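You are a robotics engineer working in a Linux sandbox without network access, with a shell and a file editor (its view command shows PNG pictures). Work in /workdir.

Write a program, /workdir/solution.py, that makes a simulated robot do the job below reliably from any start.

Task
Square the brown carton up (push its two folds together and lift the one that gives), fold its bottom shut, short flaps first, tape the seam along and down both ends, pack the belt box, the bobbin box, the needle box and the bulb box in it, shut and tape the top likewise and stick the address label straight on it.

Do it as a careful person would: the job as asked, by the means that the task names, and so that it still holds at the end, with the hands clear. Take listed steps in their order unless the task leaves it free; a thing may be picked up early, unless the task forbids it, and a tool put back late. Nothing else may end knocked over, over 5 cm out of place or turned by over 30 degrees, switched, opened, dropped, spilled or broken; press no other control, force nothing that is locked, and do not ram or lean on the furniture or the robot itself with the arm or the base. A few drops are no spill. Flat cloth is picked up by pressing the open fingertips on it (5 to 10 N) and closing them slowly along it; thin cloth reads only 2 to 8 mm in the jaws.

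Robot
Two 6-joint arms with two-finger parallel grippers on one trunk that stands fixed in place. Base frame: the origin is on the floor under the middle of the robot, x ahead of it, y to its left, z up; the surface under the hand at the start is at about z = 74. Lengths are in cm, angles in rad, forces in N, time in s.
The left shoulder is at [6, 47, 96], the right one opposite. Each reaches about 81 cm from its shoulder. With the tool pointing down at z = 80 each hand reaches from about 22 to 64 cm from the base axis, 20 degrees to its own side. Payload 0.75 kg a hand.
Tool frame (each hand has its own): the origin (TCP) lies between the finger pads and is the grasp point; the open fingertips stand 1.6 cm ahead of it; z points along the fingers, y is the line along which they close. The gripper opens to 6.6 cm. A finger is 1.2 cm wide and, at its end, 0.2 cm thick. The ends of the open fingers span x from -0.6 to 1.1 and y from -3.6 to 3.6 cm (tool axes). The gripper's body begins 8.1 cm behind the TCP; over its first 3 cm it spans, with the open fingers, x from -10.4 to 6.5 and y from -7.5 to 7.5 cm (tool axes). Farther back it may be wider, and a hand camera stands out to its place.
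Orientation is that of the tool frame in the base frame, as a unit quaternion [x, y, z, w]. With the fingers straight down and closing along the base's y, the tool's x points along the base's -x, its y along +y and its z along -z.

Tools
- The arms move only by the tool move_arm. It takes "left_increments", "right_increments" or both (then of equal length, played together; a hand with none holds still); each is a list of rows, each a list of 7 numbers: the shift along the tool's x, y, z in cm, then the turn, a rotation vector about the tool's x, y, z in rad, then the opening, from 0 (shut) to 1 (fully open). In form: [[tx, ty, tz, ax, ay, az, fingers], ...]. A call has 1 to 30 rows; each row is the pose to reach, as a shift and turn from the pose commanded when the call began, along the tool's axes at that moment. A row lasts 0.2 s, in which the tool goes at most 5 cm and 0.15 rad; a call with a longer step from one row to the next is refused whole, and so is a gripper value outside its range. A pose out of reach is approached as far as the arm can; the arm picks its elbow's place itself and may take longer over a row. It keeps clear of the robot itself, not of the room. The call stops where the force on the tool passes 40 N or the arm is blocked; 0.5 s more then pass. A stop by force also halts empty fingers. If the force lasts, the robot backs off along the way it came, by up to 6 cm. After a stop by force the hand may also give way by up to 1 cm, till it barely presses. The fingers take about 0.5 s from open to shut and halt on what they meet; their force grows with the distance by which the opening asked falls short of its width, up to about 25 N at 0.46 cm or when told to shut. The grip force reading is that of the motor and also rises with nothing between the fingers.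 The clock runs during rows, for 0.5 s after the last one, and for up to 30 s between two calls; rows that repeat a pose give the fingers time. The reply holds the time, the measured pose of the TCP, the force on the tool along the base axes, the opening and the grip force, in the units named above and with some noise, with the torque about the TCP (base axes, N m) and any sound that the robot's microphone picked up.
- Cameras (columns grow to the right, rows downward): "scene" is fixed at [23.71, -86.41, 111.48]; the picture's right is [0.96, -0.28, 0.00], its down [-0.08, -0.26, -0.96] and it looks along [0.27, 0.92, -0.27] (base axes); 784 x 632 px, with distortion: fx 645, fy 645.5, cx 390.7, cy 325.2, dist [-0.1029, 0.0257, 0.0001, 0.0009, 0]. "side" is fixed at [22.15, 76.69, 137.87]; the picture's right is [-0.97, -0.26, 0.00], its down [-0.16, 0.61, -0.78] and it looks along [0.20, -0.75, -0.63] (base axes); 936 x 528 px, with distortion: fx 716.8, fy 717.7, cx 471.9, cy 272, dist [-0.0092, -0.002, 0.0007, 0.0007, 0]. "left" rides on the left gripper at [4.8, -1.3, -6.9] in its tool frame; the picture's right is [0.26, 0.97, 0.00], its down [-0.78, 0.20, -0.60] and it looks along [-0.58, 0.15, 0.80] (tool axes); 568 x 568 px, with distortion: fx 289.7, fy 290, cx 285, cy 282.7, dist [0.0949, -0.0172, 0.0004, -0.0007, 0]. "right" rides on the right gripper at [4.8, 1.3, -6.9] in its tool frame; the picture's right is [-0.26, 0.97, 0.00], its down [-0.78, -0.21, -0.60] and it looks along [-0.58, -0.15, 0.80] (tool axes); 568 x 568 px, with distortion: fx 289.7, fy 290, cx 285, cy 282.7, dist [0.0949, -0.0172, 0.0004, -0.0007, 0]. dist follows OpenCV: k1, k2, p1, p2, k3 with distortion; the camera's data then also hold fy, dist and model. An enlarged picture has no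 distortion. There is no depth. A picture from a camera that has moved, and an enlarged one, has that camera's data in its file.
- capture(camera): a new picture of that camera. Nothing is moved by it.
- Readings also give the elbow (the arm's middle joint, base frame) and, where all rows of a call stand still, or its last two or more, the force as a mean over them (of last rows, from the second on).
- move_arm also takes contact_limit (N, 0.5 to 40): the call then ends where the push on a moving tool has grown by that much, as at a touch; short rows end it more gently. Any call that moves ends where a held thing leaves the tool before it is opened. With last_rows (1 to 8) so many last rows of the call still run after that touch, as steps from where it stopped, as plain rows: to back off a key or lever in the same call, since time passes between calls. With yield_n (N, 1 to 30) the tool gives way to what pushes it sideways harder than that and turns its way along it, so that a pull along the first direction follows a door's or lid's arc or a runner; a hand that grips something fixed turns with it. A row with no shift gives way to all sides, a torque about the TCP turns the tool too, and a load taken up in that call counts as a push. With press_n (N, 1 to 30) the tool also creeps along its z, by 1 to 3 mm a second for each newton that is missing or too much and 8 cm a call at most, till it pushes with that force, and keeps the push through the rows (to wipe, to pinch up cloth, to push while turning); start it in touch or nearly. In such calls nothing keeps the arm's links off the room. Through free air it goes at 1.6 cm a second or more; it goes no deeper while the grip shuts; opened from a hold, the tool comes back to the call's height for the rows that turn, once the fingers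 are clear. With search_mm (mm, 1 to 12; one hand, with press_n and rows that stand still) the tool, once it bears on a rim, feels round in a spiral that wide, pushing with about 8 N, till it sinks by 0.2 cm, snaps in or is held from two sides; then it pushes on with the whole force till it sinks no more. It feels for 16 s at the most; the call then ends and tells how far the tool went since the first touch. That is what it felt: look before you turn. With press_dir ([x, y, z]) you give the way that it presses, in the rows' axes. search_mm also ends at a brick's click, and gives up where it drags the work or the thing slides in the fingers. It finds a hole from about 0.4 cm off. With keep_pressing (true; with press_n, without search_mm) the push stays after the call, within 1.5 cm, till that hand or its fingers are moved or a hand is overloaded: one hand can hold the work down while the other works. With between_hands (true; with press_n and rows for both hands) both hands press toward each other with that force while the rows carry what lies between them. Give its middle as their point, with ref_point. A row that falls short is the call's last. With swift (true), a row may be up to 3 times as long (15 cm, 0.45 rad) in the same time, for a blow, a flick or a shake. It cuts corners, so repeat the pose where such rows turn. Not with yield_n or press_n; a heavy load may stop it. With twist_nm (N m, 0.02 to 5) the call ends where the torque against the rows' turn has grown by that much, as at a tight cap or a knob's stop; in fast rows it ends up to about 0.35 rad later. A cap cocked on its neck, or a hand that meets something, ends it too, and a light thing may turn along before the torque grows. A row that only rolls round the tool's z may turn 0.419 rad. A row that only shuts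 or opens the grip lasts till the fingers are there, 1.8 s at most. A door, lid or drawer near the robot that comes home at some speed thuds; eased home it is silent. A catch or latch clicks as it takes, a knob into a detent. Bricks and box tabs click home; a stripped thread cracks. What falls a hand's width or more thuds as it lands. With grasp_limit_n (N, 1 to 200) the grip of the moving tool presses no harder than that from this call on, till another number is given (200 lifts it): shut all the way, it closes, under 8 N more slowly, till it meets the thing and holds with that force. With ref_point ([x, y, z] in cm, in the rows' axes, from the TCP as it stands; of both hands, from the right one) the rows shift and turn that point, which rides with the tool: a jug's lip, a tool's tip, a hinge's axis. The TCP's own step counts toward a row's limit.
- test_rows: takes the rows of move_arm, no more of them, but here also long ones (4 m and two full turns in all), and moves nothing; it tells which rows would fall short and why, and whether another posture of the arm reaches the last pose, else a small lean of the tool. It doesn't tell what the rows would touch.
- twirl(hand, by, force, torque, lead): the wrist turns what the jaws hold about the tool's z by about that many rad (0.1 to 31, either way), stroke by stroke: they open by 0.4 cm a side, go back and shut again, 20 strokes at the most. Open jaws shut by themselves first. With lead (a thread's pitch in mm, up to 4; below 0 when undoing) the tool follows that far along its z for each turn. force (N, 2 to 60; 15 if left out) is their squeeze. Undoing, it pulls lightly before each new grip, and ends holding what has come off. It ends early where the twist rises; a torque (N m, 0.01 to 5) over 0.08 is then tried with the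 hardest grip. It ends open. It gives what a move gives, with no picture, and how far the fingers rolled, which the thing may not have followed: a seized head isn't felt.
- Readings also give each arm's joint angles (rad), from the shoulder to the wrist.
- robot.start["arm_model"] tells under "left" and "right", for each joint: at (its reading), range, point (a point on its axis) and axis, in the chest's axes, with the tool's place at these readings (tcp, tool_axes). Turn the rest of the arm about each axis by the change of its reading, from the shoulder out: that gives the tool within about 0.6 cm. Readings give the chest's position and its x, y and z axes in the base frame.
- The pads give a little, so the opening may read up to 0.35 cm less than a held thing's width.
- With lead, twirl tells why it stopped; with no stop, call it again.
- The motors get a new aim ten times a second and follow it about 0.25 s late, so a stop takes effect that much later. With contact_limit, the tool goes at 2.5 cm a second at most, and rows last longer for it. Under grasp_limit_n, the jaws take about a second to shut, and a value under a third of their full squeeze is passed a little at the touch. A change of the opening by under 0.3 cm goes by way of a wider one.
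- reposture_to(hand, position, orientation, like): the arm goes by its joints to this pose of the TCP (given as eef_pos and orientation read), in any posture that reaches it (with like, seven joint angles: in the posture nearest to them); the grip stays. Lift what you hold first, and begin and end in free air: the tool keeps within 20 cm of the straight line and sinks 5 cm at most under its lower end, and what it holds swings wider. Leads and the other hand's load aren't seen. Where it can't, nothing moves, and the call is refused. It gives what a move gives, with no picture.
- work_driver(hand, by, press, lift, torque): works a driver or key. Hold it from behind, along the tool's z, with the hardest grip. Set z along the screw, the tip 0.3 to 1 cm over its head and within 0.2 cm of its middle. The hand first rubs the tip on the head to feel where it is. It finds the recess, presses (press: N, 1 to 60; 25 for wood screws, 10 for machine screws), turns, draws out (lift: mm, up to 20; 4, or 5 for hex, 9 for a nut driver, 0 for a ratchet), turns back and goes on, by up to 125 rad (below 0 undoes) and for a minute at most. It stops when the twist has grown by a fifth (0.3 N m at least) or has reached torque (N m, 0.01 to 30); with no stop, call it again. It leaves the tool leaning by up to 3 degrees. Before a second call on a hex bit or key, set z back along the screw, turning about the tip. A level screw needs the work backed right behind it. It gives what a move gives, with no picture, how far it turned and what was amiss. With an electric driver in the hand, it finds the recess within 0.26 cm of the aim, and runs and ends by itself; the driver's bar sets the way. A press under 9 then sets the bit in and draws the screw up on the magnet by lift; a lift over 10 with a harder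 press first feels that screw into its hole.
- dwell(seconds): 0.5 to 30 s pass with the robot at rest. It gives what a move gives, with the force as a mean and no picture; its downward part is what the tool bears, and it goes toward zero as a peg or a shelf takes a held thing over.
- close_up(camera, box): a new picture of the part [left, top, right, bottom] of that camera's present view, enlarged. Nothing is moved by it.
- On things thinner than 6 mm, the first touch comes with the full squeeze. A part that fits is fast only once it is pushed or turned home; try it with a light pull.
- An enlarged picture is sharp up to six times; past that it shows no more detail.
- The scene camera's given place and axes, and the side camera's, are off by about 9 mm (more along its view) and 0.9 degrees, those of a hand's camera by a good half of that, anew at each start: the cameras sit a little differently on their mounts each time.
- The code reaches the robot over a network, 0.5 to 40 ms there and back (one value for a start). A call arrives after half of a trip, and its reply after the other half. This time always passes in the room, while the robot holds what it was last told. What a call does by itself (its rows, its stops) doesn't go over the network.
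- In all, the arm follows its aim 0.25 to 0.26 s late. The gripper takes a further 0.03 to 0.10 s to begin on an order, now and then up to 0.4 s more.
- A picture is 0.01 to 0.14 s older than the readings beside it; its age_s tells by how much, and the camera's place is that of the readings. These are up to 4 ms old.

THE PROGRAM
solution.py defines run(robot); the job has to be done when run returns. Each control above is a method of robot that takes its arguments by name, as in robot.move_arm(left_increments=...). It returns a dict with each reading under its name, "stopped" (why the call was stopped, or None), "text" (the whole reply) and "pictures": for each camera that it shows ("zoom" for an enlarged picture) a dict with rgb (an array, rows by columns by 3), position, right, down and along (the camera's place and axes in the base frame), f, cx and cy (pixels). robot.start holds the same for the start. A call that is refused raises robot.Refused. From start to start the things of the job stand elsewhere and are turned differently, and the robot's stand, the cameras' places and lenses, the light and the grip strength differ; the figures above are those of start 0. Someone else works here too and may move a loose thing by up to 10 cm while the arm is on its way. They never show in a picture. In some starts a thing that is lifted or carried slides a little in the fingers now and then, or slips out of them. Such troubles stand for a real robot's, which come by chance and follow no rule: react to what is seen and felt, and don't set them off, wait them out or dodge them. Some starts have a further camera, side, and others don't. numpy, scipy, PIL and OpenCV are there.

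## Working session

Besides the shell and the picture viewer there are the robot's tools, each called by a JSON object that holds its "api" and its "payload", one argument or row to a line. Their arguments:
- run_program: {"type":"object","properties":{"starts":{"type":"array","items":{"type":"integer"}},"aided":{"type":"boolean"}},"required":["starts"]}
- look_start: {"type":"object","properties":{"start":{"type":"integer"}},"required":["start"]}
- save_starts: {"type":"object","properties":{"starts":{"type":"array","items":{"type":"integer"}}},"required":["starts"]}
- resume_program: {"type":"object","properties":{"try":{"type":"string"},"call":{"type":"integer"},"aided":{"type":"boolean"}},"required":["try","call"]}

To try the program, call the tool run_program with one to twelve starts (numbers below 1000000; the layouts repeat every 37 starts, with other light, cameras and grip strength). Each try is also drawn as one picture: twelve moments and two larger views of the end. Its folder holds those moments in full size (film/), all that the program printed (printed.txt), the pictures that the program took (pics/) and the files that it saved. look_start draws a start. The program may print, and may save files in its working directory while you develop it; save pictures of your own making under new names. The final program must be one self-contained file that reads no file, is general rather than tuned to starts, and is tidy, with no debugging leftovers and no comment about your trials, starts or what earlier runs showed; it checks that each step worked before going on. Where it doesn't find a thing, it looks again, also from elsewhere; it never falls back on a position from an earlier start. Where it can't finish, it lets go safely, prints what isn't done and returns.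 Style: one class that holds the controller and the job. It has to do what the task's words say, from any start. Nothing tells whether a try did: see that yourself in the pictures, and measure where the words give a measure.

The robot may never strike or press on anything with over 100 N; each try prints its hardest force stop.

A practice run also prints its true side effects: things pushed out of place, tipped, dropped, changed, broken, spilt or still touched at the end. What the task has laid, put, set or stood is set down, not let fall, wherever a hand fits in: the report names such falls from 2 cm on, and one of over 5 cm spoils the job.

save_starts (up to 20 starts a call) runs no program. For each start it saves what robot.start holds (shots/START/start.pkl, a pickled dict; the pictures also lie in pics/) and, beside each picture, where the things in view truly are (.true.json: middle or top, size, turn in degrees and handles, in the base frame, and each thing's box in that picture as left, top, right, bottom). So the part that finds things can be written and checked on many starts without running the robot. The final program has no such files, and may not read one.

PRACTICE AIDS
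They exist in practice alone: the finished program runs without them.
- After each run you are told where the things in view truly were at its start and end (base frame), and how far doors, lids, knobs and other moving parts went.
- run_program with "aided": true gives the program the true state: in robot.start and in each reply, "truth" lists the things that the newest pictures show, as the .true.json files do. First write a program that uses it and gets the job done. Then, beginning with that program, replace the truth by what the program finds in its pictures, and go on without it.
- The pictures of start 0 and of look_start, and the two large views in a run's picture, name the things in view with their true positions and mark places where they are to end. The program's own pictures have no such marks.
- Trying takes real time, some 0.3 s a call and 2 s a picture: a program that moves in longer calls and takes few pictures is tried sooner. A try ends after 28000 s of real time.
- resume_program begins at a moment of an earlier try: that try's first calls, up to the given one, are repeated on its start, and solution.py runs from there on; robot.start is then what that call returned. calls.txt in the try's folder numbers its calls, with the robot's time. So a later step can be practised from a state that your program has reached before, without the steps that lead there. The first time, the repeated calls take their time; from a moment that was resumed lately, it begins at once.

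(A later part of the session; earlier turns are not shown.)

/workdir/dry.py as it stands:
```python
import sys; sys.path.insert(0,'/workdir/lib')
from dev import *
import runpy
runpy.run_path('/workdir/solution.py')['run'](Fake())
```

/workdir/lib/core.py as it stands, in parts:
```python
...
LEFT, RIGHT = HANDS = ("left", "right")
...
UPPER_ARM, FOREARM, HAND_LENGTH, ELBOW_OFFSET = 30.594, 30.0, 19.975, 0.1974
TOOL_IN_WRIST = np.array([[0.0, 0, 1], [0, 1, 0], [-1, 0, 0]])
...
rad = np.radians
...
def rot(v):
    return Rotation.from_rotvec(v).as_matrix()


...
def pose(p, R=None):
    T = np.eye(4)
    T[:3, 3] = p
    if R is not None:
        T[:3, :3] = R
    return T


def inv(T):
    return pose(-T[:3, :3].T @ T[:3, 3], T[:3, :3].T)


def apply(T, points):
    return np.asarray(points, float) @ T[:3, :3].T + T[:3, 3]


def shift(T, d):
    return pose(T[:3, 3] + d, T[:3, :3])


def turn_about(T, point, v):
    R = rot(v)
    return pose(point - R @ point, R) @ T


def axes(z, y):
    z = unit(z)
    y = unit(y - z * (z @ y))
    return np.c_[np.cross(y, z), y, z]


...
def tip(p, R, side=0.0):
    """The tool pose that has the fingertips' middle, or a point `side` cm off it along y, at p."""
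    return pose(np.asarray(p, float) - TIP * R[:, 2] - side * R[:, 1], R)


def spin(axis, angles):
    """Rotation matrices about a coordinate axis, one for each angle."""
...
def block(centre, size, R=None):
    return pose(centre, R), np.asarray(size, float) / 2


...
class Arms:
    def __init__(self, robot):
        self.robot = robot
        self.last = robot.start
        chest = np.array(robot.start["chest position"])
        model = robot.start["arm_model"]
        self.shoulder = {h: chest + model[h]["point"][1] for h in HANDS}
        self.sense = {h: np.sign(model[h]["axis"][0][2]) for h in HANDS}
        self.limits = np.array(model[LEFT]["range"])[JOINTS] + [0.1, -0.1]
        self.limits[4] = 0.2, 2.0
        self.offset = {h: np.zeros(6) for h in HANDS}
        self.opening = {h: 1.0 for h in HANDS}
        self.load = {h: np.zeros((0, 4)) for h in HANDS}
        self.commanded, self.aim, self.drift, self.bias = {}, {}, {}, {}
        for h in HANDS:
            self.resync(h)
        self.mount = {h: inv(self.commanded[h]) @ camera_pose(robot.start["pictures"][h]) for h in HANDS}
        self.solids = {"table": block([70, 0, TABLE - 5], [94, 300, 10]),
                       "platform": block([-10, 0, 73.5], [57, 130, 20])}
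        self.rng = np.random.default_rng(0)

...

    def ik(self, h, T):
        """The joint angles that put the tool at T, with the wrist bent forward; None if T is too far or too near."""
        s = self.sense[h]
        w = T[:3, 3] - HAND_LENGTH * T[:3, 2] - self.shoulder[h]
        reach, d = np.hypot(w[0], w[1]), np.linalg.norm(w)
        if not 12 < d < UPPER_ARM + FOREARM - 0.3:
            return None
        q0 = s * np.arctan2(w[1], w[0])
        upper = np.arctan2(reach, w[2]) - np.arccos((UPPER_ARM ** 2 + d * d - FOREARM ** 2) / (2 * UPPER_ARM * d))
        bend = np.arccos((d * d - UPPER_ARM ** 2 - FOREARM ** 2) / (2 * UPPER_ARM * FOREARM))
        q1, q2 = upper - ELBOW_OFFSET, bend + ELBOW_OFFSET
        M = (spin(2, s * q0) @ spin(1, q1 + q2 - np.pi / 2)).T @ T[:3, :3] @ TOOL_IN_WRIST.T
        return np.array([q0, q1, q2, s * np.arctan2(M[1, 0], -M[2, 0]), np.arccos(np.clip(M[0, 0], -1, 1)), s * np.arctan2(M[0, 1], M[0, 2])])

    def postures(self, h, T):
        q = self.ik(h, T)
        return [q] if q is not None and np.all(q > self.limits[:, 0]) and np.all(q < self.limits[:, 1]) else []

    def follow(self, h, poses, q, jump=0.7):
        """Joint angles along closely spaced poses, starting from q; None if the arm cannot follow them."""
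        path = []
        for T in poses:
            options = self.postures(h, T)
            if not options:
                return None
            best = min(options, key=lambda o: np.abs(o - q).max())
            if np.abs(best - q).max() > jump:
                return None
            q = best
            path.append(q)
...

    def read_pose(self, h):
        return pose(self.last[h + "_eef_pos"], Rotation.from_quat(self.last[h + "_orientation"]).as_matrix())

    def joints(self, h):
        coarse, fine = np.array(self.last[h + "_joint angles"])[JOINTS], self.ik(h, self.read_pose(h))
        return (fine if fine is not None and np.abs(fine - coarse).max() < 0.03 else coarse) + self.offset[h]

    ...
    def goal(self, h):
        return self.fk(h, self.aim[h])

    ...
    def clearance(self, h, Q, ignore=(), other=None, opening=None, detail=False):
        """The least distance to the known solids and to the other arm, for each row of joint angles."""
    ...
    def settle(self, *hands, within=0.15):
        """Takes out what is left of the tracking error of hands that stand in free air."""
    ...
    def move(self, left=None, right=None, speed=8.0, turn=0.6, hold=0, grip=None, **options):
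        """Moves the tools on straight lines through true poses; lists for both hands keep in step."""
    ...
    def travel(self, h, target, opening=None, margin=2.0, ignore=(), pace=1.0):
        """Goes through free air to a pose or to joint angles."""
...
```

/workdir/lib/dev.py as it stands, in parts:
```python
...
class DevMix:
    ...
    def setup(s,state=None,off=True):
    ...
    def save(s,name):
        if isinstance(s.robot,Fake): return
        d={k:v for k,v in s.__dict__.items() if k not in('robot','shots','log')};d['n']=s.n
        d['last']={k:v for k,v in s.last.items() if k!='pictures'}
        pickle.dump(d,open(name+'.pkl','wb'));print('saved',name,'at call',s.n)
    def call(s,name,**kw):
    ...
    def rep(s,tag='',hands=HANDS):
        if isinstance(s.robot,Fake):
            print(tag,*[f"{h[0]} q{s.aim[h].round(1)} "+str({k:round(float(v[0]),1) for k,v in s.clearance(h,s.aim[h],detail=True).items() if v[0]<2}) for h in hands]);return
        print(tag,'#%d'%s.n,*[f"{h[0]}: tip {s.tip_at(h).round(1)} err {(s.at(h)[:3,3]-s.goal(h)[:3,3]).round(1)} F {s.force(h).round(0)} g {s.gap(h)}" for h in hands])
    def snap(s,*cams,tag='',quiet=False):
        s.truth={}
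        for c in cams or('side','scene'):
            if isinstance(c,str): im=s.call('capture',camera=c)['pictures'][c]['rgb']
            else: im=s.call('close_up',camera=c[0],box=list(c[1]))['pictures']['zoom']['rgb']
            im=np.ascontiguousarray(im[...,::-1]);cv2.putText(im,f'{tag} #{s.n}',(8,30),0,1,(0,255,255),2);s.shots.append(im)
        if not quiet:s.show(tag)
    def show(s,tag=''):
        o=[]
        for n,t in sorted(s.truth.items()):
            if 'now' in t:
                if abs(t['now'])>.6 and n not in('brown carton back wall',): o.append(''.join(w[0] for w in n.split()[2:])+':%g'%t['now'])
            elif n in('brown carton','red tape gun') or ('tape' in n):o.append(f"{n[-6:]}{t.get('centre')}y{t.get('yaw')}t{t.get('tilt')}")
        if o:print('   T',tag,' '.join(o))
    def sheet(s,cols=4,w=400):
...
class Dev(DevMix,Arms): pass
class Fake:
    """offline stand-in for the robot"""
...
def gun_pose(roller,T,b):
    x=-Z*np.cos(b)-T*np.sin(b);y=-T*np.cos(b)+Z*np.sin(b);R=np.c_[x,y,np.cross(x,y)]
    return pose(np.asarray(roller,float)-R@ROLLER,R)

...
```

View /workdir/tmp/g.png

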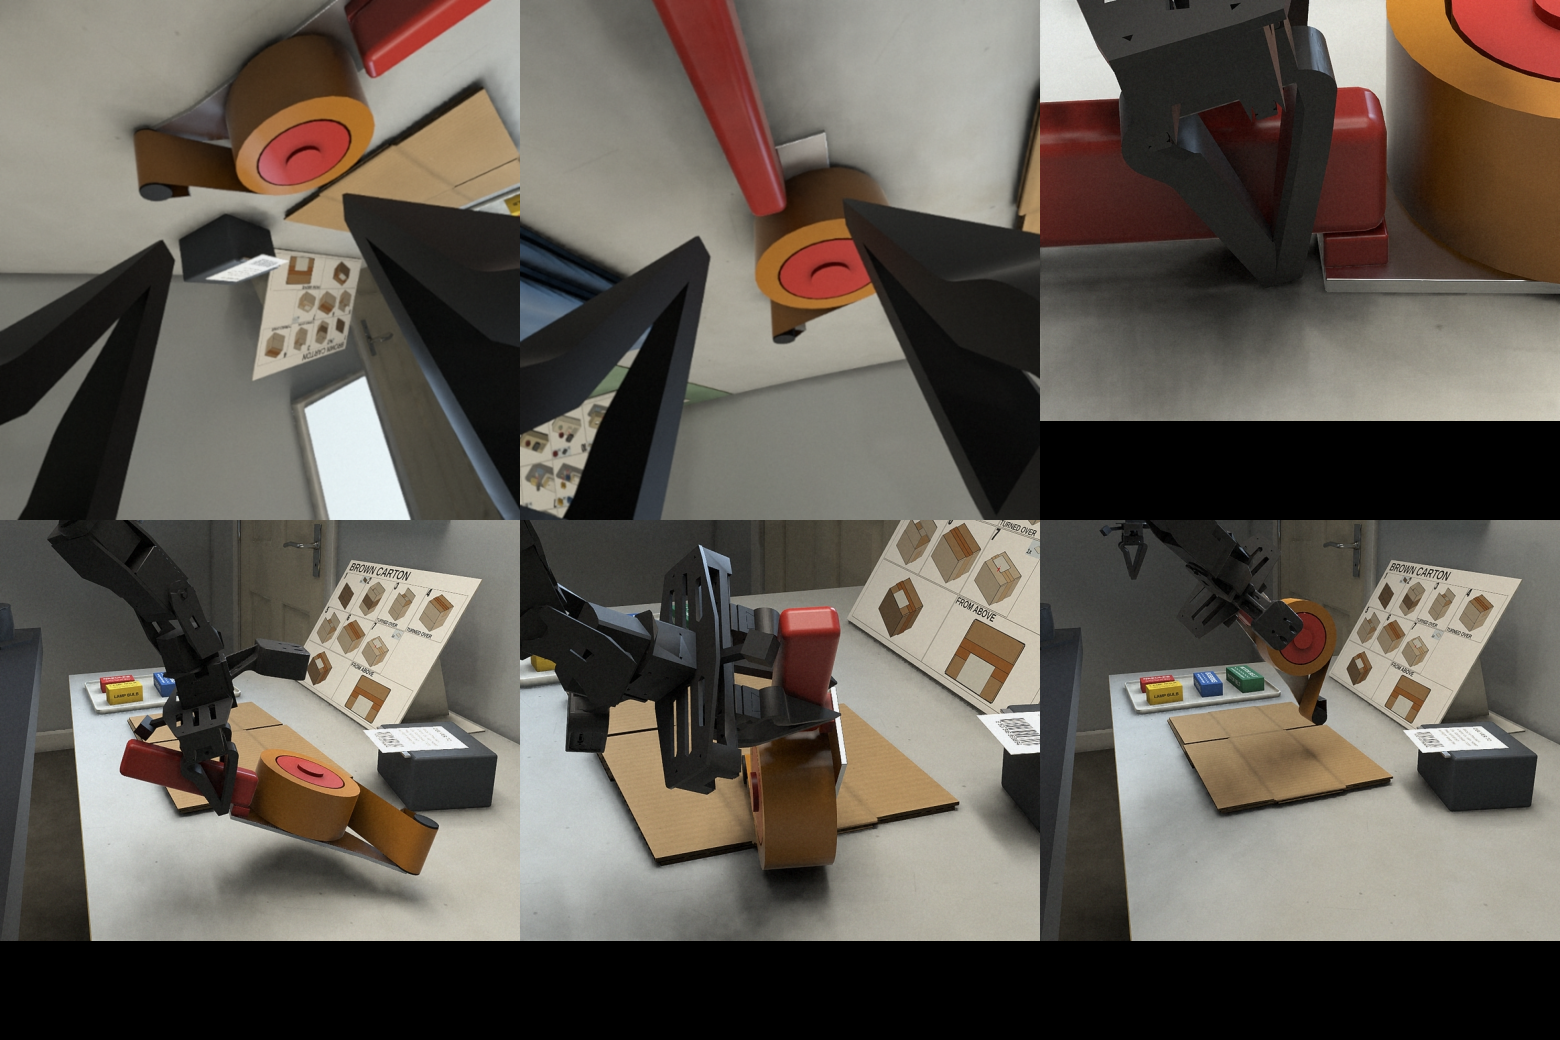

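```bash
cd /workdir; cat > tmp/s1.py <<'EOF'
import sys; sys.path.insert(0,'/workdir/lib')
from dev import *
c=Dev(Fake()).setup('029_start0/air')
c.solids.pop('feeder')
def hold(tau): return inv(tip([-5,-1.9,-2.4],axes(-Z*np.cos(tau)+X*np.sin(tau),-Y)))
def path(cx,cy,az,top,H):
    T=rot(Z*rad(az))@X;C=np.array([cx,cy,top])
    P=np.array([(-13.5,-5,0),(-12.2,0,5),(-11,1.2,15),(0,1.2,20),(11,1.2,25),(12.2,0,30),(12.2,-5,35),(13,-5,50)])
    P=np.array([np.interp(np.linspace(0,7,29),range(8),col) for col in P.T]).T
    return [gun_pose(C+T*t+Z*z,T,rad(b))@inv(H) for t,z,b in P]
for tau in(20,35,50):
 H=hold(rad(tau))
 print('tau',tau,'columns y=0,-5,-10,-15 (bottom/top least q5)')
 for az in (120,135,150,165,180):
   row=[]
   for cx in(38,42,46):
    for cy in (0,-5,-10,-15):
      o=''
      for top in (91.8,84.8):
        P=path(cx,cy,az,top,H);q=c.postures(RIGHT,P[0]);Q=c.follow(RIGHT,P,q[0],1.0) if q else None
        o+='-' if Q is None else str(int(Q[:,4].min()*10))
      row.append(o)
    row.append('|')
   print(az,' '.join(row))
EOF
python tmp/s1.py
```

```text
tau 20 columns y=0,-5,-10,-15 (bottom/top least q5)
120 -- -- -- -- | -- -- -- -- | -- -- -- -- |
135 -- -- -- -- | -- -- -- -- | 2- -- -- -- |
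150 -- -- -- -- | -- -- -- -- | -- -- -- -- |
165 -- -- -- -- | -- -- -- -- | -- -- -- -- |
180 -- -- -- -- | -- -- -- -- | -- -- -- -- |
tau 35 columns y=0,-5,-10,-15 (bottom/top least q5)
120 -- -- -- 3- | -- -- -- 32 | -- -- -- 42 |
135 -- 42 42 52 | -- 43 53 52 | -- 53 53 52 |
150 53 52 42 42 | 53 53 42 42 | 64 53 42 42 |
165 52 42 42 42 | 42 42 4- 3- | -- -2 3- 2- |
180 -- 2- -- -- | -- -- -- -- | -- -- -- -- |
tau 50 columns y=0,-5,-10,-15 (bottom/top least q5)
120 -- -- -- -5 | -- -- -- -- | -- -- -- -- |
135 -- -- 86 86 | -- -- 86 96 | -- -- 97 97 |
150 108 97 86 86 | 108 97 96 86 | -8 -7 96 86 |
165 -7 86 86 85 | -- -6 75 75 | -- -- -- -4 |
180 -- -- -4 64 | -- -- -- -2 | -- -- -- -- |
```

```bash
cd /workdir
python - <<'EOF'
s=open('lib/core.py').read()
a=s.index("    def ik(self, h, T):");b=s.index("    def read_pose(self, h):")
s=s[:a]+'''    def ik(self, h, T):
        """The joint angles that put the tool at the poses T, with the wrist bent forward; NaN where it is too far."""
        s, T = self.sense[h], np.asarray(T)
        x, y, z = np.moveaxis(T[..., :3, 3] - HAND_LENGTH * T[..., :3, 2] - self.shoulder[h], -1, 0)
        d = np.sqrt(x * x + y * y + z * z)
        d = np.where((d > 12) & (d < UPPER_ARM + FOREARM - 0.2), d, np.nan)
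        q0 = s * np.arctan2(y, x)
        upper = np.arctan2(np.hypot(x, y), z) - np.arccos((UPPER_ARM ** 2 + d * d - FOREARM ** 2) / (2 * UPPER_ARM * d))
        bend = np.arccos((d * d - UPPER_ARM ** 2 - FOREARM ** 2) / (2 * UPPER_ARM * FOREARM))
        M = np.swapaxes(spin(2, s * q0) @ spin(1, upper + bend - np.pi / 2), -1, -2) @ T[..., :3, :3] @ TOOL_IN_WRIST.T
        return np.stack([q0, upper - ELBOW_OFFSET, bend + ELBOW_OFFSET, s * np.arctan2(M[..., 1, 0], -M[..., 2, 0]),
                         np.arccos(np.clip(M[..., 0, 0], -1, 1)), s * np.arctan2(M[..., 0, 1], M[..., 0, 2])], -1)

    def leeway(self, Q):
        """How far joint angles stay from their limits and from the stretched arm; negative if they are out of reach."""
        return np.nan_to_num(np.minimum(Q - self.limits[:, 0], self.limits[:, 1] - Q).min(-1), nan=-1.0)

    def postures(self, h, T):
        q = self.ik(h, T)
        return [q] if self.leeway(q) > 0 else []

    def follow(self, h, poses, q=None, jump=0.7):
        """Joint angles along closely spaced poses, starting from q; None if the arm cannot follow them."""
        Q = self.ik(h, poses)
        if self.leeway(Q).min() > 0 and np.abs(np.diff(Q, axis=0, prepend=[Q[0] if q is None else q])).max() <= jump:
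            return Q
        return None

'''+s[b:]
s=s.replace("fine if fine is not None and np.abs","fine if np.abs")
s=s.replace("        self.limits[4] = 0.2, 2.0\n","        self.limits[4] = 0.2, 2.0\n        self.limits[2, 0] = 0.4\n")
open('lib/core.py','w').write(s)
s=open('lib/dev.py').read()
s+='''
def lean(az,pitch,roll=0):
    """tool pointing toward azimuth az, pitch deg below horizontal, housing up at roll 0"""
    return rot(Z*rad(az))@rot(Y*rad(pitch+90))@rot(Z*rad(roll))
'''
open('lib/dev.py','w').write(s)
EOF
cat > tmp/s3.py <<'EOF'
import sys; sys.path.insert(0,'/workdir/lib')
from dev import *
c=Dev(Fake()).setup();c.opening={LEFT:0,RIGHT:0}
print(lean(0,90).round(1))
T=rot(Z*rad(150))@X;L=rot(Z*rad(60))@X
def tips(C,s,t):
    return [C+L*s*7.5+T*t+r*(-s*L*np.sin(f)+Z*np.cos(f)) for f,r in((0,6.3),(.8,5.8),(1.57,5))]
Cs=[np.array([41,y,z]) for y in(-5,-11) for z in(91.8,84.8)]
def table(h,s,t):
    out=[]
    for az in range(-30,151,15):
      for pitch in range(25,76,10):
        for roll in range(-90,91,30):
            R=lean(az*(-s),pitch,roll)
            if -R[:,2]@L*s<.42: continue
            Q=c.ik(h,[tip(p,R) for C in Cs for p in tips(C,s,t)]);m=c.leeway(Q).min()
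            if m>.2: out.append((az*-s,pitch,roll,round(m,2),Q))
    return out
A=table(LEFT,1,0);B=table(RIGHT,-1,0);print(len(A),len(B))
import collections
print('L',sorted({a[:2] for a in A}));print('R',sorted({a[:2] for a in B}))
best=[]
for a in A:
    if a[1]>35 or abs(a[2])>60: continue
    for b in B:
        best.append((round(float(c.clearance(LEFT,a[4][2:3],other=b[4][2:3],detail=True)['arm'][0]),1),a[:4],b[:4]))
best.sort(key=lambda x:-x[0]-5*min(x[1][3],x[2][3]));print(*[(a,[float(v) for v in b],[float(v) for v in d]) for a,b,d in best[:8]],sep='\n')
EOF
python tmp/s3.py
```

```text
[[-1.  0.  0.]
 [ 0.  1.  0.]
 [-0.  0. -1.]]
33 90
L [(-90, 25), (-90, 35), (-90, 45), (-90, 55), (-75, 25), (-75, 45)]
R [(0, 25), (15, 25), (15, 35), (15, 45), (30, 25), (60, 65), (75, 25), (75, 35), (75, 45), (75, 55), (90, 25), (90, 35), (90, 45), (90, 55), (105, 25), (105, 35), (105, 45), (120, 25)]
(3.7, [-90.0, 35.0, -60.0, 0.28], [75.0, 25.0, -90.0, 0.34])
(3.7, [-90.0, 35.0, -60.0, 0.28], [75.0, 25.0, 90.0, 0.43])
(3.7, [-90.0, 25.0, -30.0, 0.26], [60.0, 65.0, -90.0, 0.32])
(3.7, [-90.0, 25.0, -30.0, 0.26], [60.0, 65.0, 90.0, 0.32])
(3.7, [-90.0, 25.0, -30.0, 0.26], [90.0, 55.0, -60.0, 0.3])
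(3.7, [-90.0, 25.0, -30.0, 0.26], [105.0, 45.0, -30.0, 0.42])
(3.6, [-90.0, 35.0, -60.0, 0.28], [0.0, 25.0, 0.0, 0.46])
(3.6, [-90.0, 35.0, -60.0, 0.28], [75.0, 25.0, 0.0, 0.29])
```

```bash
cd /workdir; cat > solution.py <<'EOF'
import sys; sys.path.insert(0,'/workdir/lib')
from dev import *
SC=('scene',(160,100,600,480));SD=('side',(350,0,750,300))
def run(robot):
    c=Dev(robot).setup('045_start0/r135')
    try: job(c)
    finally: c.sheet(4,400)
def job(c):
    c.limits[2,0]=.4
    n=rot(Z*rad(-4))@X;ctr=np.array([40.5,-4.2,91.3]);a=np.cross(Z,n)
    c.move(left=shift(c.goal(LEFT),Y*14+Z*6-X*3),right=shift(c.goal(RIGHT),-Y*6+Z*6),speed=12)
    G0=tip(ctr-n*7.65+Z*5,axes(-Z+a*.4,n))
    c.travel(RIGHT,shift(G0,Z*4.5),opening=.5,margin=1);c.settle(RIGHT);c.move(right=G0);c.move(grip={RIGHT:0},hold=1)
    C=np.array([41,-8,91.3])
    way=[shift(turn_about(G0,ctr,Z*rad(64*s)),(C-ctr)*s+Z*z) for s,z in((0,.3),(.33,.3),(.66,.3),(1,.3),(1,-.3))]
    c.move(right=way);c.move(grip={RIGHT:.4},hold=1);c.move(right=shift(c.goal(RIGHT),Z*5));c.snap(SC,tag='yaw')
    t=c.truth.get('brown carton',{'centre':[37.2,-14.6,0],'yaw':-30});L=rot(Z*rad(t['yaw']+90))@X;T=np.cross(Z,L);C=np.array(t['centre'],float)+L*7.65;C[2]=91.7;print(C,T)
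    c.C,c.T,c.L=C,T,L;c.solids['carton']=block(C-Z*5.1,[22.5,15.6,25.2],np.c_[T,-L,Z])
    Rr={LEFT:lean(-90,30),RIGHT:lean(90,40)}
    def W(h,phi,out=.3):
        s=1 if h==LEFT else -1;f=rad(phi);r=np.interp(phi,[0,90],[6.3,5])
        return tip(C+L*s*7.65+r*(-s*L*np.sin(f)+Z*np.cos(f))+out*(np.sin(f)*Z+np.cos(f)*L*s),Rr[h])
    for h in HANDS:c.travel(h,W(h,0,2),opening=0,margin=1)
    c.settle(*HANDS);c.save('in')
    def go(*fs,out=.3): c.move(**{h:[W(h,f,out) for f in fs] for h in HANDS},speed=5,hold=2)
    for fs in((0,15),(30,45),(60,75,90)):
        go(*fs);c.rep(fs);c.snap(SC,tag=str(fs[-1]))
    c.snap(SD);c.call('dwell',seconds=15)
    c.move(left=tip(C-L*1.3+T*2+Z*.2,Rr[LEFT]),right=tip(C-L*5.5+Z*.3,Rr[RIGHT]),speed=4)
    c.move(left=tip(C-L*1.3+T*2-Z*.6,Rr[LEFT]),right=tip(C-L*9+Z*6,Rr[RIGHT]),hold=2);c.rep('held');c.snap(SC,SD,tag='held');c.save('held')
    G=pose([42.5,-39,76.9],rot(Z*rad(-13)));gx,gy=G[:3,0],G[:3,1]
    c.solids['gun']=block(G[:3,3],[31,13,6],G[:3,:3]);c.solids['feeder']=block([69,-27,78],[14,12,8])
    c.solids['carton']=block(C-Z*8.8,[22.5,15.6,17.8],np.c_[T,-L,Z])
    R=axes(-Z+gx*.42,-gy);p=apply(G,[-4.6,-1.9,-2.6])
    c.travel(RIGHT,tip(p-R[:,2]*8,R),opening=.8);c.settle(RIGHT)
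    c.move(right=tip(p,R),hold=1);c.rep('down',[RIGHT])
    c.move(grip={RIGHT:0},hold=4);c.rep('shut',[RIGHT])
    c.move(right=tip(p+Z*12,R),speed=4,hold=4);c.snap(('scene',(160,160,700,630)));c.save('gun')
EOF
python dry.py
```

```text
[41.03 -7.97 91.7 ] [-0.87  0.5   0.  ]
(0, 15) l q[ 0.7  0.5  1.4  1.2  0.8 -1.6] {'carton': -1.3} r q[ 0.5  0.1  1.9  1.   0.9 -1.7] {'carton': -1.2}
(30, 45) l q[ 0.7  0.6  1.4  1.2  0.8 -1.6] {'carton': -3.8} r q[ 0.5  0.2  1.9  1.1  0.9 -1.7] {'carton': -3.7}
(60, 75, 90) l q[ 0.8  0.7  1.4  1.3  0.7 -1.7] {'carton': -5.5} r q[ 0.5  0.3  1.9  1.1  0.8 -1.8] {'carton': -5.6}
held l q[ 0.8  0.6  1.4  1.4  0.6 -1.7] {'carton': -7.7} r q[ 0.4  0.   2.   1.   0.9 -1.7] {'carton': 0.8}
down r q[ 0.4  0.3  2.5 -1.6  0.2 -1. ] {'table': 0.1, 'gun': -2.6}
shut r q[ 0.4  0.3  2.5 -1.6  0.2 -1. ] {'table': 0.1, 'gun': -2.6}
```

```bash
cd /workdir; python - <<'EOF'
s=open('solution.py').read()
s=s.replace("R=axes(-Z+gx*.42,-gy);p=apply(G,[-4.6,-1.9,-2.6])","R=axes(-Z+gx*.05,-gy);p=apply(G,[-6.2,-1.9,-2.3])")
s=s.replace("c.move(right=tip(p+Z*12,R),speed=4,hold=4);c.snap(('scene',(160,160,700,630)));c.save('gun')","""c.save('shut')
    for z in(8,16,22):
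        c.move(right=tip(p+Z*z,R),speed=5,hold=4);c.snap(('scene',(160,160,700,630)))
    c.save('gun')""")
open('solution.py','w').write(s)
EOF
python dry.py | tail -2
```

```text
down r q[ 0.3  0.3  2.3 -0.1  0.5 -2.6] {'table': 0.6, 'gun': -2.4}
shut r q[ 0.3  0.3  2.3 -0.1  0.5 -2.6] {'table': 0.6, 'gun': -2.4}
```

{"api": "resume_program", "payload": {
  "try": "045_start0",
  "call": 101,
  "aided": true
}}

```text
start 0: the program crashed; ended at 247 s after 25 calls; force stops 1, the hardest at 46 N; side effects: pk carton back is still touched; pk carton back bottom is still touched; pk carton front bottom is still touched; picture: runs/046_start0/film.png
truly, at the start (base frame, cm): brown carton middle [46.5, 1.4, 74.2], turned -87.0 degrees; belt box middle [52.2, 27.6, 75.9], turned -84.0 degrees; brown carton inside top [42.0, 1.1, 81.8], turned -87.0 degrees; bobbin box middle [43.8, 26.5, 75.8], turned -89.0 degrees; needle box middle [33.5, 30.6, 75.6], turned 2.0 degrees; bulb box middle [34.1, 22.1, 76.1], turned 7.0 degrees; address label middle [67.2, -27.2, 81.5], turned -101.0 degrees; brown carton back bottom flap middle [38.5, -14.1, 75.1], turned to 0.0 degrees (shut 90.0, open 0.0); brown carton right bottom flap middle [39.0, -17.6, 74.4], turned to -0.0 degrees (shut 90.0, open 0.0); brown carton back wall middle [47.3, -13.6, 75.1], turned to 178.0 degrees (shut 90.0, open 0.0); brown carton front bottom flap middle [37.6, 0.9, 74.2], turned to 0.0 degrees (shut 90.0, open 0.0); brown carton right wall middle [47.5, -17.1, 74.4], turned to 2.0 degrees (shut 90.0, open 0.0); brown carton left bottom flap middle [37.8, 4.4, 74.8], turned to 0.0 degrees (shut 90.0, open 0.0); order tray middle [42.3, 26.9, 74.6], turned -86.0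 degrees; brown carton left wall middle [46.3, 4.9, 74.8], turned to 2.0 degrees (shut 90.0, open 0.0); brown carton back top flap middle [56.2, -13.1, 75.1], turned to 0.0 degrees (shut 90.0, open 0.0)
truly, at the end (base frame, cm): brown carton middle [40.9, -20.9, 90.1], turned -10.0 degrees; belt box middle [52.2, 27.6, 75.9], turned -84.0 degrees; brown carton inside top [42.4, -12.4, 92.2], turned -10.0 degrees; bobbin box middle [43.8, 26.5, 75.8], turned -89.0 degrees; needle box middle [33.5, 30.6, 75.6], turned 2.0 degrees; bulb box middle [34.1, 22.1, 76.1], turned 7.0 degrees; address label middle [67.2, -27.2, 81.5], turned -101.0 degrees; brown carton back bottom flap middle [44.3, -4.2, 94.4], turned to 2.3 degrees (shut 90.0, open 0.0); brown carton front bottom flap middle [41.4, -18.1, 98.5], turned to 6.0 degrees (shut 90.0, open 0.0); brown carton back wall middle [43.9, -6.5, 85.8], turned to 91.7 degrees (shut 90.0, open 0.0); brown carton left bottom flap middle [35.3, -11.0, 93.1], turned to 80.2 degrees (shut 90.0, open 0.0); brown carton right bottom flap middle [50.0, -13.4, 93.2], turned to 77.9 degrees (shut 90.0, open 0.0); brown carton back top flap middle [43.3, -9.4, 77.5], turned to 8.6 degrees (shut 90.0, open 0.0); brown carton left wall middle [31.4, -11.7, 88.0], turned to 88.3 degrees (shut 90.0, open 0.0); brown carton right wall middle [53.4, -15.6, 88.0], turned to 88.3 degrees (shut 90.0, open 0.0); brown carton front top flap middle [40.5, -23.4, 81.6], turned to -0.3 degrees (shut 90.0, open 0.0)
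truly, parts that move: brown carton back bottom flap turns from 90 (shut) to 0 (open) degrees: 0 at the start, -0.8 to 13.4 on the way, 2.3 at the end; brown carton right bottom flap turns from 90 (shut) to 0 (open) degrees: -0 at the start, -0 to 129.3 on the way, 77.9 at the end; brown carton back wall turns from 90 (shut) to 0 (open) degrees: 178 at the start, 90.3 to 178 on the way, 91.7 at the end; brown carton front bottom flap turns from 90 (shut) to 0 (open) degrees: 0 at the start, -0.4 to 15.9 on the way, 6 at the end; brown carton right wall turns from 90 (shut) to 0 (open) degrees: 2 at the start, 2 to 89.7 on the way, 88.3 at the end; brown carton left bottom flap turns from 90 (shut) to 0 (open) degrees: 0 at the start, 0 to 133 on the way, 80.2 at the end; brown carton left wall turns from 90 (shut) to 0 (open) degrees: 2 at the start, 2 to 89.7 on the way, 88.3 at the end; brown carton back top flap turns from 90 (shut) to 0 (open) degrees: 0 at the start, 0 to 13.7 on the way, 8.6 at the end
   T yaw carton[37.8, -14.3, 86.6]y-30.0t90 bbf:-0.8 lbf:80.3 lw:87.4 rbf:77.9 rw:87.4
[41.62 -7.67 91.7 ] [-0.87  0.5   0.  ]
saved in at call 113
(0, 15) #114 l: tip [46.5 -1.  97.9] err [1.6 1.1 0.3] F [-8. 13.  2.] g 0.0 r: tip [ 38.5 -13.5  97.9] err [ 0.1 -0.3  0.2] F [-8. -9.  2.] g 0.0
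   T 15 carton[38.4, -13.4, 86.6]y-34.0t90 bbf:8.3 btf:1.2 fbf:10.2 lbf:80.3 lw:88.9 rbf:77.9 rw:88.9
(30, 45) #116 l: tip [48.5 -0.8 97.5] err [4.8 3.5 1.5] F [-4. 20. 10.] g 0.0 r: tip [ 40.2 -11.6  97.7] err [ 0.5 -0.6  1.7] F [-12. -19.  15.] g 0.0
   T 45 carton[39.5, -12.0, 86.6]y-39.0t90 bbf:13.4 btf:7.2 fbf:15.9 ftf:-6.1 lbf:80.4 lw:89.7 rbf:78.6 rw:89.7
   ! 118 ['stopped in row 5 (left hand): the arm was blocked; the commanded pose is now the measured one']
(60, 75, 90) #118 l: tip [51.2  1.  93.6] err [0. 0. 0.] F [ 1.  2. -3.] g 0.0 r: tip [ 40.9 -10.6  96. ] err [0. 0. 0.] F [-3. -3.  2.] g 0.0
   T 90 carton[40.9, -10.5, 86.6]y-38.0t90 bbf:8.7 btf:12.2 fbf:12.4 ftf:-4.9 lbf:80.6 lw:89.2 rbf:78.1 rw:89.2
   T  carton[40.9, -10.5, 86.6]y-38.0t90 bbf:8.3 btf:11.2 fbf:11.9 ftf:-4.9 lbf:80.5 lw:89.1 rbf:78 rw:89.1
   ! 122 ['stopped in row 14 (left hand): the arm was blocked; the commanded pose is now the measured one']
held #123 l: tip [44.9 -4.  90.9] err [ 5.5  3.7 -0.1] F [-2. 22.  4.] g 0.0 r: tip [ 37.5 -16.3  98.3] err [ 0.4 -0.8  0.6] F [-0. -8.  4.] g 0.0
   T held carton[36.3, -18.1, 90.4]y-29.0t107 bbf:4.4 btf:4.1 fbf:14.8 lbf:80.5 lw:89.6 rbf:77.9 rw:89.6
saved held at call 125
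   ! 126 ['stopped in row 5 (right hand): the force on the tool passed its limit at 46 N (the readings are from after the stop); the commanded pose is now the measured one']
   joint miss right [ 0.38  0.02  2.02  0.85  0.91 -1.94] [ 0.27  0.08  2.27 -0.04  0.74 -2.62]
Traceback (most recent call last):
  File "solution.py", line 6, in run
    try: job(c)
         ~~~^^^
  File "solution.py", line 35, in job
    c.travel(RIGHT,tip(p-R[:,2]*8,R),opening=.8);c.settle(RIGHT)
    ~~~~~~~~^^^^^^^^^^^^^^^^^^^^^^^^^^^^^^^^^^^^
  File "/workdir/lib/core.py", line 366, in travel
    raise Stuck(f"the {h} hand met something on its way")
core.Stuck: the right hand met something on its way
```

View /workdir/tmp/m.png

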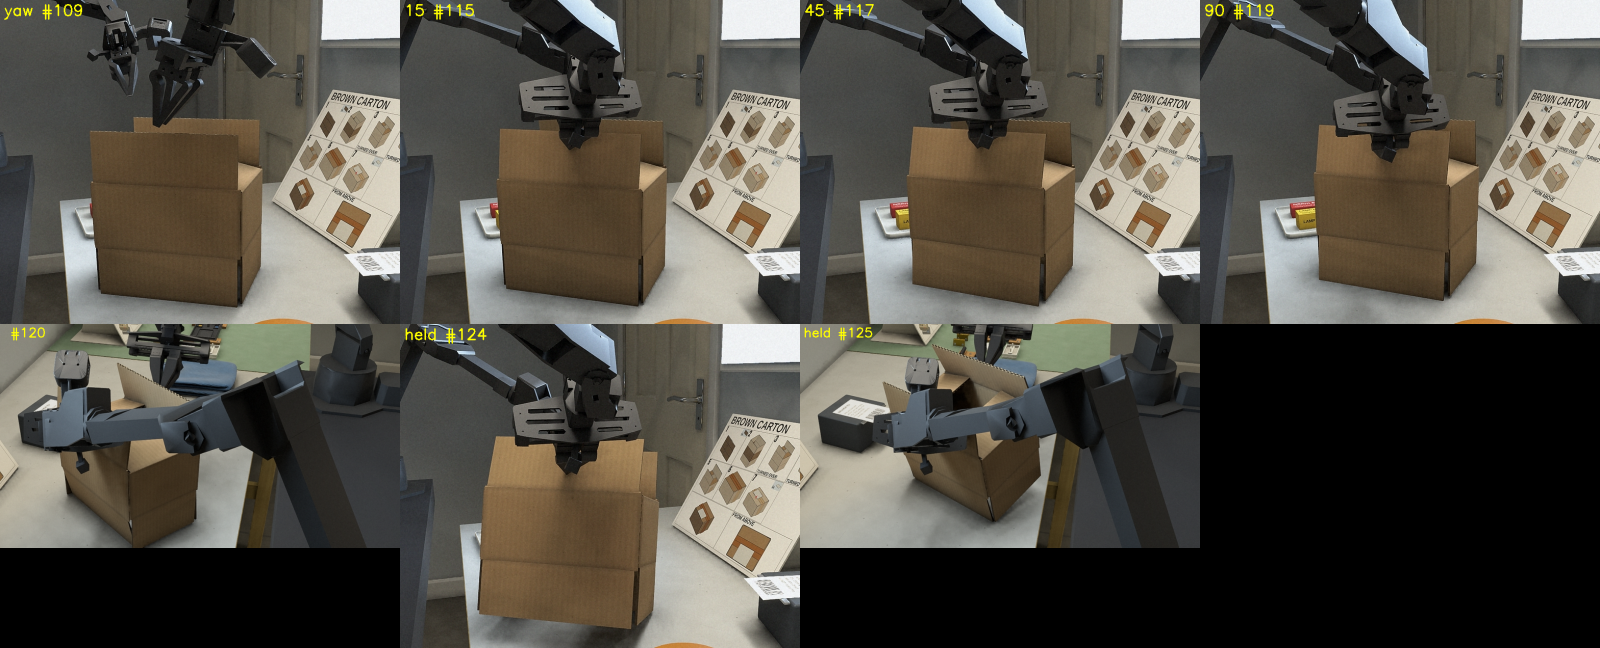

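```bash
cd /workdir
python - <<'EOF'
s=open('solution.py').read()
s=s.replace("setup('045_start0/r135')","setup('044_start0/h90')")
s=s.replace("""    c.move(left=shift(c.goal(LEFT),Y*14+Z*6-X*3)""","""    def W(h,phi,r,out=.3):
        s=1 if h==RIGHT else -1;f=rad(phi);m=a*s;lam=rad(np.interp(phi,[0,90,135,155],[45,30,12,0]))
        return tip(ctr-m*11+n*np.interp(phi,[90,120],[.5,1.5])+r*(np.sin(f)*m+np.cos(f)*Z)+out*(np.sin(f)*Z-np.cos(f)*m),axes(-Z+m*np.tan(lam)+n*.2,a))
    r=lambda f:np.interp(f,[0,90,135],[6.3,5,4])
    def go(*fs,out=.3): c.move(**{h:[W(h,f,r(f),out) for f in fs] for h in HANDS},speed=6,hold=1)
    go(105,120,135,145,155,out=0);c.rep(155);c.snap(SC,tag='155');c.call('dwell',seconds=20);go(135,120,100,75,60,out=1);c.snap(SC,tag='rel');c.save('short')
    c.move(left=shift(c.goal(LEFT),Y*14+Z*6-X*3)""")
i=s.index("    G=pose([42.5");s=s[:i]
open('solution.py','w').write(s)
EOF
python dry.py | head -2
```

```text
155 l q[ 0.9  0.7  1.1 -0.2  1.2  0.9] {'carton': -4.1} r q[ 0.8  0.4  1.5 -0.2  1.1  1. ] {'carton': -4.9}
[41.03 -7.97 91.7 ] [-0.87  0.5   0.  ]
```

{"api": "resume_program", "payload": {
  "try": "044_start0",
  "call": 75,
  "aided": true
}}

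```text
start 0: the program ran to its end; ended at 202 s after 30 calls; force stops 0; side effects: pk carton back bottom is still touched; pk carton front bottom is still touched; picture: runs/047_start0/film.png
truly, at the start (base frame, cm): brown carton middle [46.5, 1.4, 74.2], turned -87.0 degrees; belt box middle [52.2, 27.6, 75.9], turned -84.0 degrees; brown carton inside top [42.0, 1.1, 81.8], turned -87.0 degrees; bobbin box middle [43.8, 26.5, 75.8], turned -89.0 degrees; needle box middle [33.5, 30.6, 75.6], turned 2.0 degrees; bulb box middle [34.1, 22.1, 76.1], turned 7.0 degrees; address label middle [67.2, -27.2, 81.5], turned -101.0 degrees; brown carton back bottom flap middle [38.5, -14.1, 75.1], turned to 0.0 degrees (shut 90.0, open 0.0); brown carton right bottom flap middle [39.0, -17.6, 74.4], turned to -0.0 degrees (shut 90.0, open 0.0); brown carton back wall middle [47.3, -13.6, 75.1], turned to 178.0 degrees (shut 90.0, open 0.0); brown carton front bottom flap middle [37.6, 0.9, 74.2], turned to 0.0 degrees (shut 90.0, open 0.0); brown carton right wall middle [47.5, -17.1, 74.4], turned to 2.0 degrees (shut 90.0, open 0.0); brown carton left bottom flap middle [37.8, 4.4, 74.8], turned to 0.0 degrees (shut 90.0, open 0.0); order tray middle [42.3, 26.9, 74.6], turned -86.0 degrees; brown carton left wall middle [46.3, 4.9, 74.8], turned to 2.0 degrees (shut 90.0, open 0.0); brown carton back top flap middle [56.2, -13.1, 75.1], turned to 0.0 degrees (shut 90.0, open 0.0)
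truly, at the end (base frame, cm): brown carton middle [37.4, -14.0, 86.6], turned -34.0 degrees; belt box middle [52.2, 27.6, 75.9], turned -84.0 degrees; brown carton inside top [41.6, -7.6, 91.1], turned -34.0 degrees; bobbin box middle [43.8, 26.5, 75.8], turned -89.0 degrees; needle box middle [33.5, 30.6, 75.6], turned 2.0 degrees; bulb box middle [34.1, 22.1, 76.1], turned 7.0 degrees; address label middle [67.2, -27.2, 81.5], turned -101.0 degrees; brown carton back bottom flap middle [44.2, -4.7, 91.7], turned to 90.3 degrees (shut 90.0, open 0.0); brown carton front bottom flap middle [39.5, -10.8, 91.7], turned to 89.9 degrees (shut 90.0, open 0.0); brown carton left bottom flap middle [35.7, -3.8, 91.0], turned to 93.8 degrees (shut 90.0, open 0.0); brown carton back wall middle [46.4, -1.5, 86.6], turned to 92.3 degrees (shut 90.0, open 0.0); brown carton right bottom flap middle [48.1, -11.7, 91.3], turned to 90.2 degrees (shut 90.0, open 0.0); brown carton left wall middle [32.6, -1.5, 86.6], turned to 87.7 degrees (shut 90.0, open 0.0); brown carton right wall middle [51.2, -13.9, 86.6], turned to 87.7 degrees (shut 90.0, open 0.0); brown carton back top flap middle [46.5, -1.4, 77.8], turned to -1.5 degrees (shut 90.0, open 0.0); brown carton left top flap middle [32.6, -1.5, 78.1], turned to -0.0 degrees (shut 90.0, open 0.0)
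truly, parts that move: brown carton back bottom flap turns from 90 (shut) to 0 (open) degrees: 0 at the start, -0.7 to 90.3 on the way, 90.3 at the end; brown carton right bottom flap turns from 90 (shut) to 0 (open) degrees: -0 at the start, -0 to 147.4 on the way, 90.2 at the end; brown carton back wall turns from 90 (shut) to 0 (open) degrees: 178 at the start, 92.1 to 178 on the way, 92.3 at the end; brown carton front bottom flap turns from 90 (shut) to 0 (open) degrees: 0 at the start, 0 to 90.3 on the way, 89.9 at the end; brown carton right wall turns from 90 (shut) to 0 (open) degrees: 2 at the start, 2 to 87.9 on the way, 87.7 at the end; brown carton left bottom flap turns from 90 (shut) to 0 (open) degrees: 0 at the start, 0 to 154.5 on the way, 93.8 at the end; brown carton left wall turns from 90 (shut) to 0 (open) degrees: 2 at the start, 2 to 87.9 on the way, 87.7 at the end; brown carton back top flap turns from 90 (shut) to 0 (open) degrees: 0 at the start, -1.9 to 1 on the way, -1.5 at the end
155 #76 l: tip [42.2  4.7 87.3] err [-0.4 -0.3 -0.3] F [-6.  7.  1.] g 0.0 r: tip [ 41.1 -12.9  88. ] err [-0.2  0.7  0.4] F [-6. -4.  1.] g 0.0
   T 155 carton[33.1, -3.1, 86.6]y-94.0t90 bbf:-0.7 lbf:154.5 lw:87.2 rbf:147.4 rw:87.2
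   T rel carton[33.0, -3.1, 86.6]y-94.0t90 bbf:-0.7 lbf:99 lw:87.4 rbf:99.2 rw:87.4
saved short at call 80
   T yaw carton[37.3, -14.0, 86.6]y-30.0t90 bbf:-0.7 lbf:94 lw:87.4 rbf:93.6 rw:87.4
[41.12 -7.37 91.7 ] [-0.87  0.5   0.  ]
saved in at call 93
(0, 15) #94 l: tip [45.8 -0.7 98.3] err [1.5 1.1 0.6] F [-5.  9.  2.] g 0.0 r: tip [ 38.1 -13.2  97.6] err [ 0.2 -0.3 -0. ] F [-9. -7.  2.] g 0.0
   T 15 carton[37.9, -13.1, 86.6]y-32.0t90 bbf:9 btf:1 fbf:10.2 lbf:94 lw:87.4 rbf:93.6 rw:87.4
(30, 45) #96 l: tip [45.3 -2.6 97.4] err [2.2 1.4 1.5] F [-6. 12.  7.] g 0.0 r: tip [ 39.7 -11.   96.6] err [ 0.5 -0.3  0.6] F [-6. -9.  7.] g 0.0
   T 45 carton[38.1, -13.0, 86.6]y-34.0t90 bbf:29.8 fbf:38.8 lbf:94 lw:87.4 rbf:93.6 rw:87.4
(60, 75, 90) #98 l: tip [43.1 -5.  93.3] err [0.6 0.1 1.3] F [ 3. -1.  8.] g 0.0 r: tip [40.1 -9.4 93.1] err [0.3 0.2 1.1] F [-2. -2. 10.] g 0.0
   T 90 carton[37.9, -13.2, 86.6]y-34.0t90 bbf:87.2 btf:-1.9 fbf:90.3 ftf:3.1 lbf:93.9 lw:87.8 rbf:90.2 rw:87.8
   T  carton[37.9, -13.2, 86.6]y-34.0t90 bbf:87.2 btf:-1.9 fbf:90.3 ftf:3.1 lbf:93.9 lw:87.8 rbf:90.2 rw:87.8
held #103 l: tip [40.1 -7.  92.9] err [1.4 0.5 1.7] F [ 1.  4. 11.] g 0.0 r: tip [ 36.6 -15.3  97.6] err [-0.  -0.1 -0.1] F [ 7.  4. -2.] g 0.0
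   T held carton[37.4, -14.0, 86.6]y-34.0t90 bbf:90.3 btf:-1.5 fbf:89.9 lbf:93.8 lw:87.7 rbf:90.2 rw:87.7
saved held at call 105
```

View /workdir/tmp/m.png

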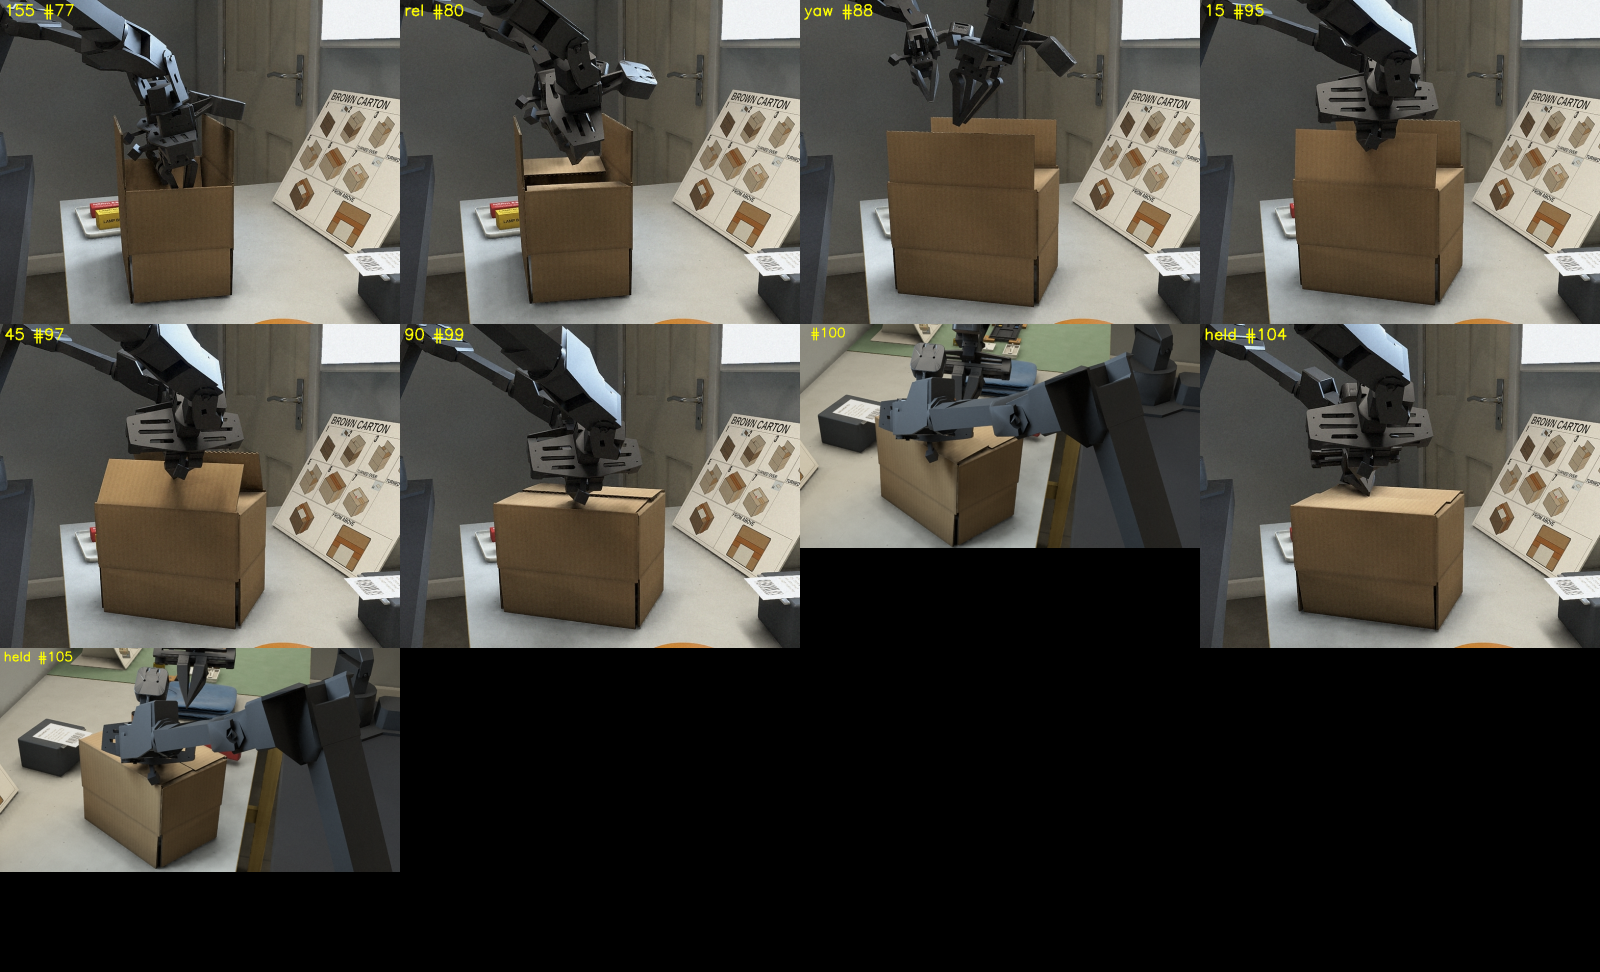

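```bash
cd /workdir
cat > solution.py <<'EOF'
import sys; sys.path.insert(0,'/workdir/lib')
from dev import *
SC=('scene',(160,100,600,480));SD=('side',(350,0,750,300))
def run(robot):
    c=Dev(robot).setup('047_start0/held')
    try: job(c)
    finally: c.sheet(4,400)
def job(c):
    c.C=C=np.array([41.8,-7.7,91.9]);c.T=T=rot(Z*rad(146))@X;c.L=L=np.cross(T,Z)
    G=pose([42.5,-39,76.9],rot(Z*rad(-13)));gx,gy=G[:3,0],G[:3,1]
    c.solids['gun']=block(G[:3,3],[31,13,6],G[:3,:3]);c.solids['feeder']=block([69,-27,78],[14,12,8])
    c.solids['carton']=block(C-Z*8.9,[22.5,15.6,17.8],np.c_[T,-L,Z])
    R=axes(-Z+gx*.05,-gy);p=apply(G,[-6.2,-1.9,-2.3])
    c.travel(RIGHT,tip(p-R[:,2]*8,R),opening=.8);c.settle(RIGHT)
    c.move(right=tip(p,R),hold=1);c.rep('down',[RIGHT])
    c.move(grip={RIGHT:0},hold=4);c.rep('shut',[RIGHT]);c.save('shut')
    for z in(8,16,22):
        c.move(right=tip(p+Z*z,R),speed=5,hold=4);c.snap(('scene',(160,160,700,630)))
    c.call('dwell',seconds=5);c.snap('scene');c.rep('up',[RIGHT])
    c.save('gun')
EOF
python dry.py | tail -1
```

```text
up r q[ 0.3 -0.2  2.  -0.   1.2 -2.6] {}
```

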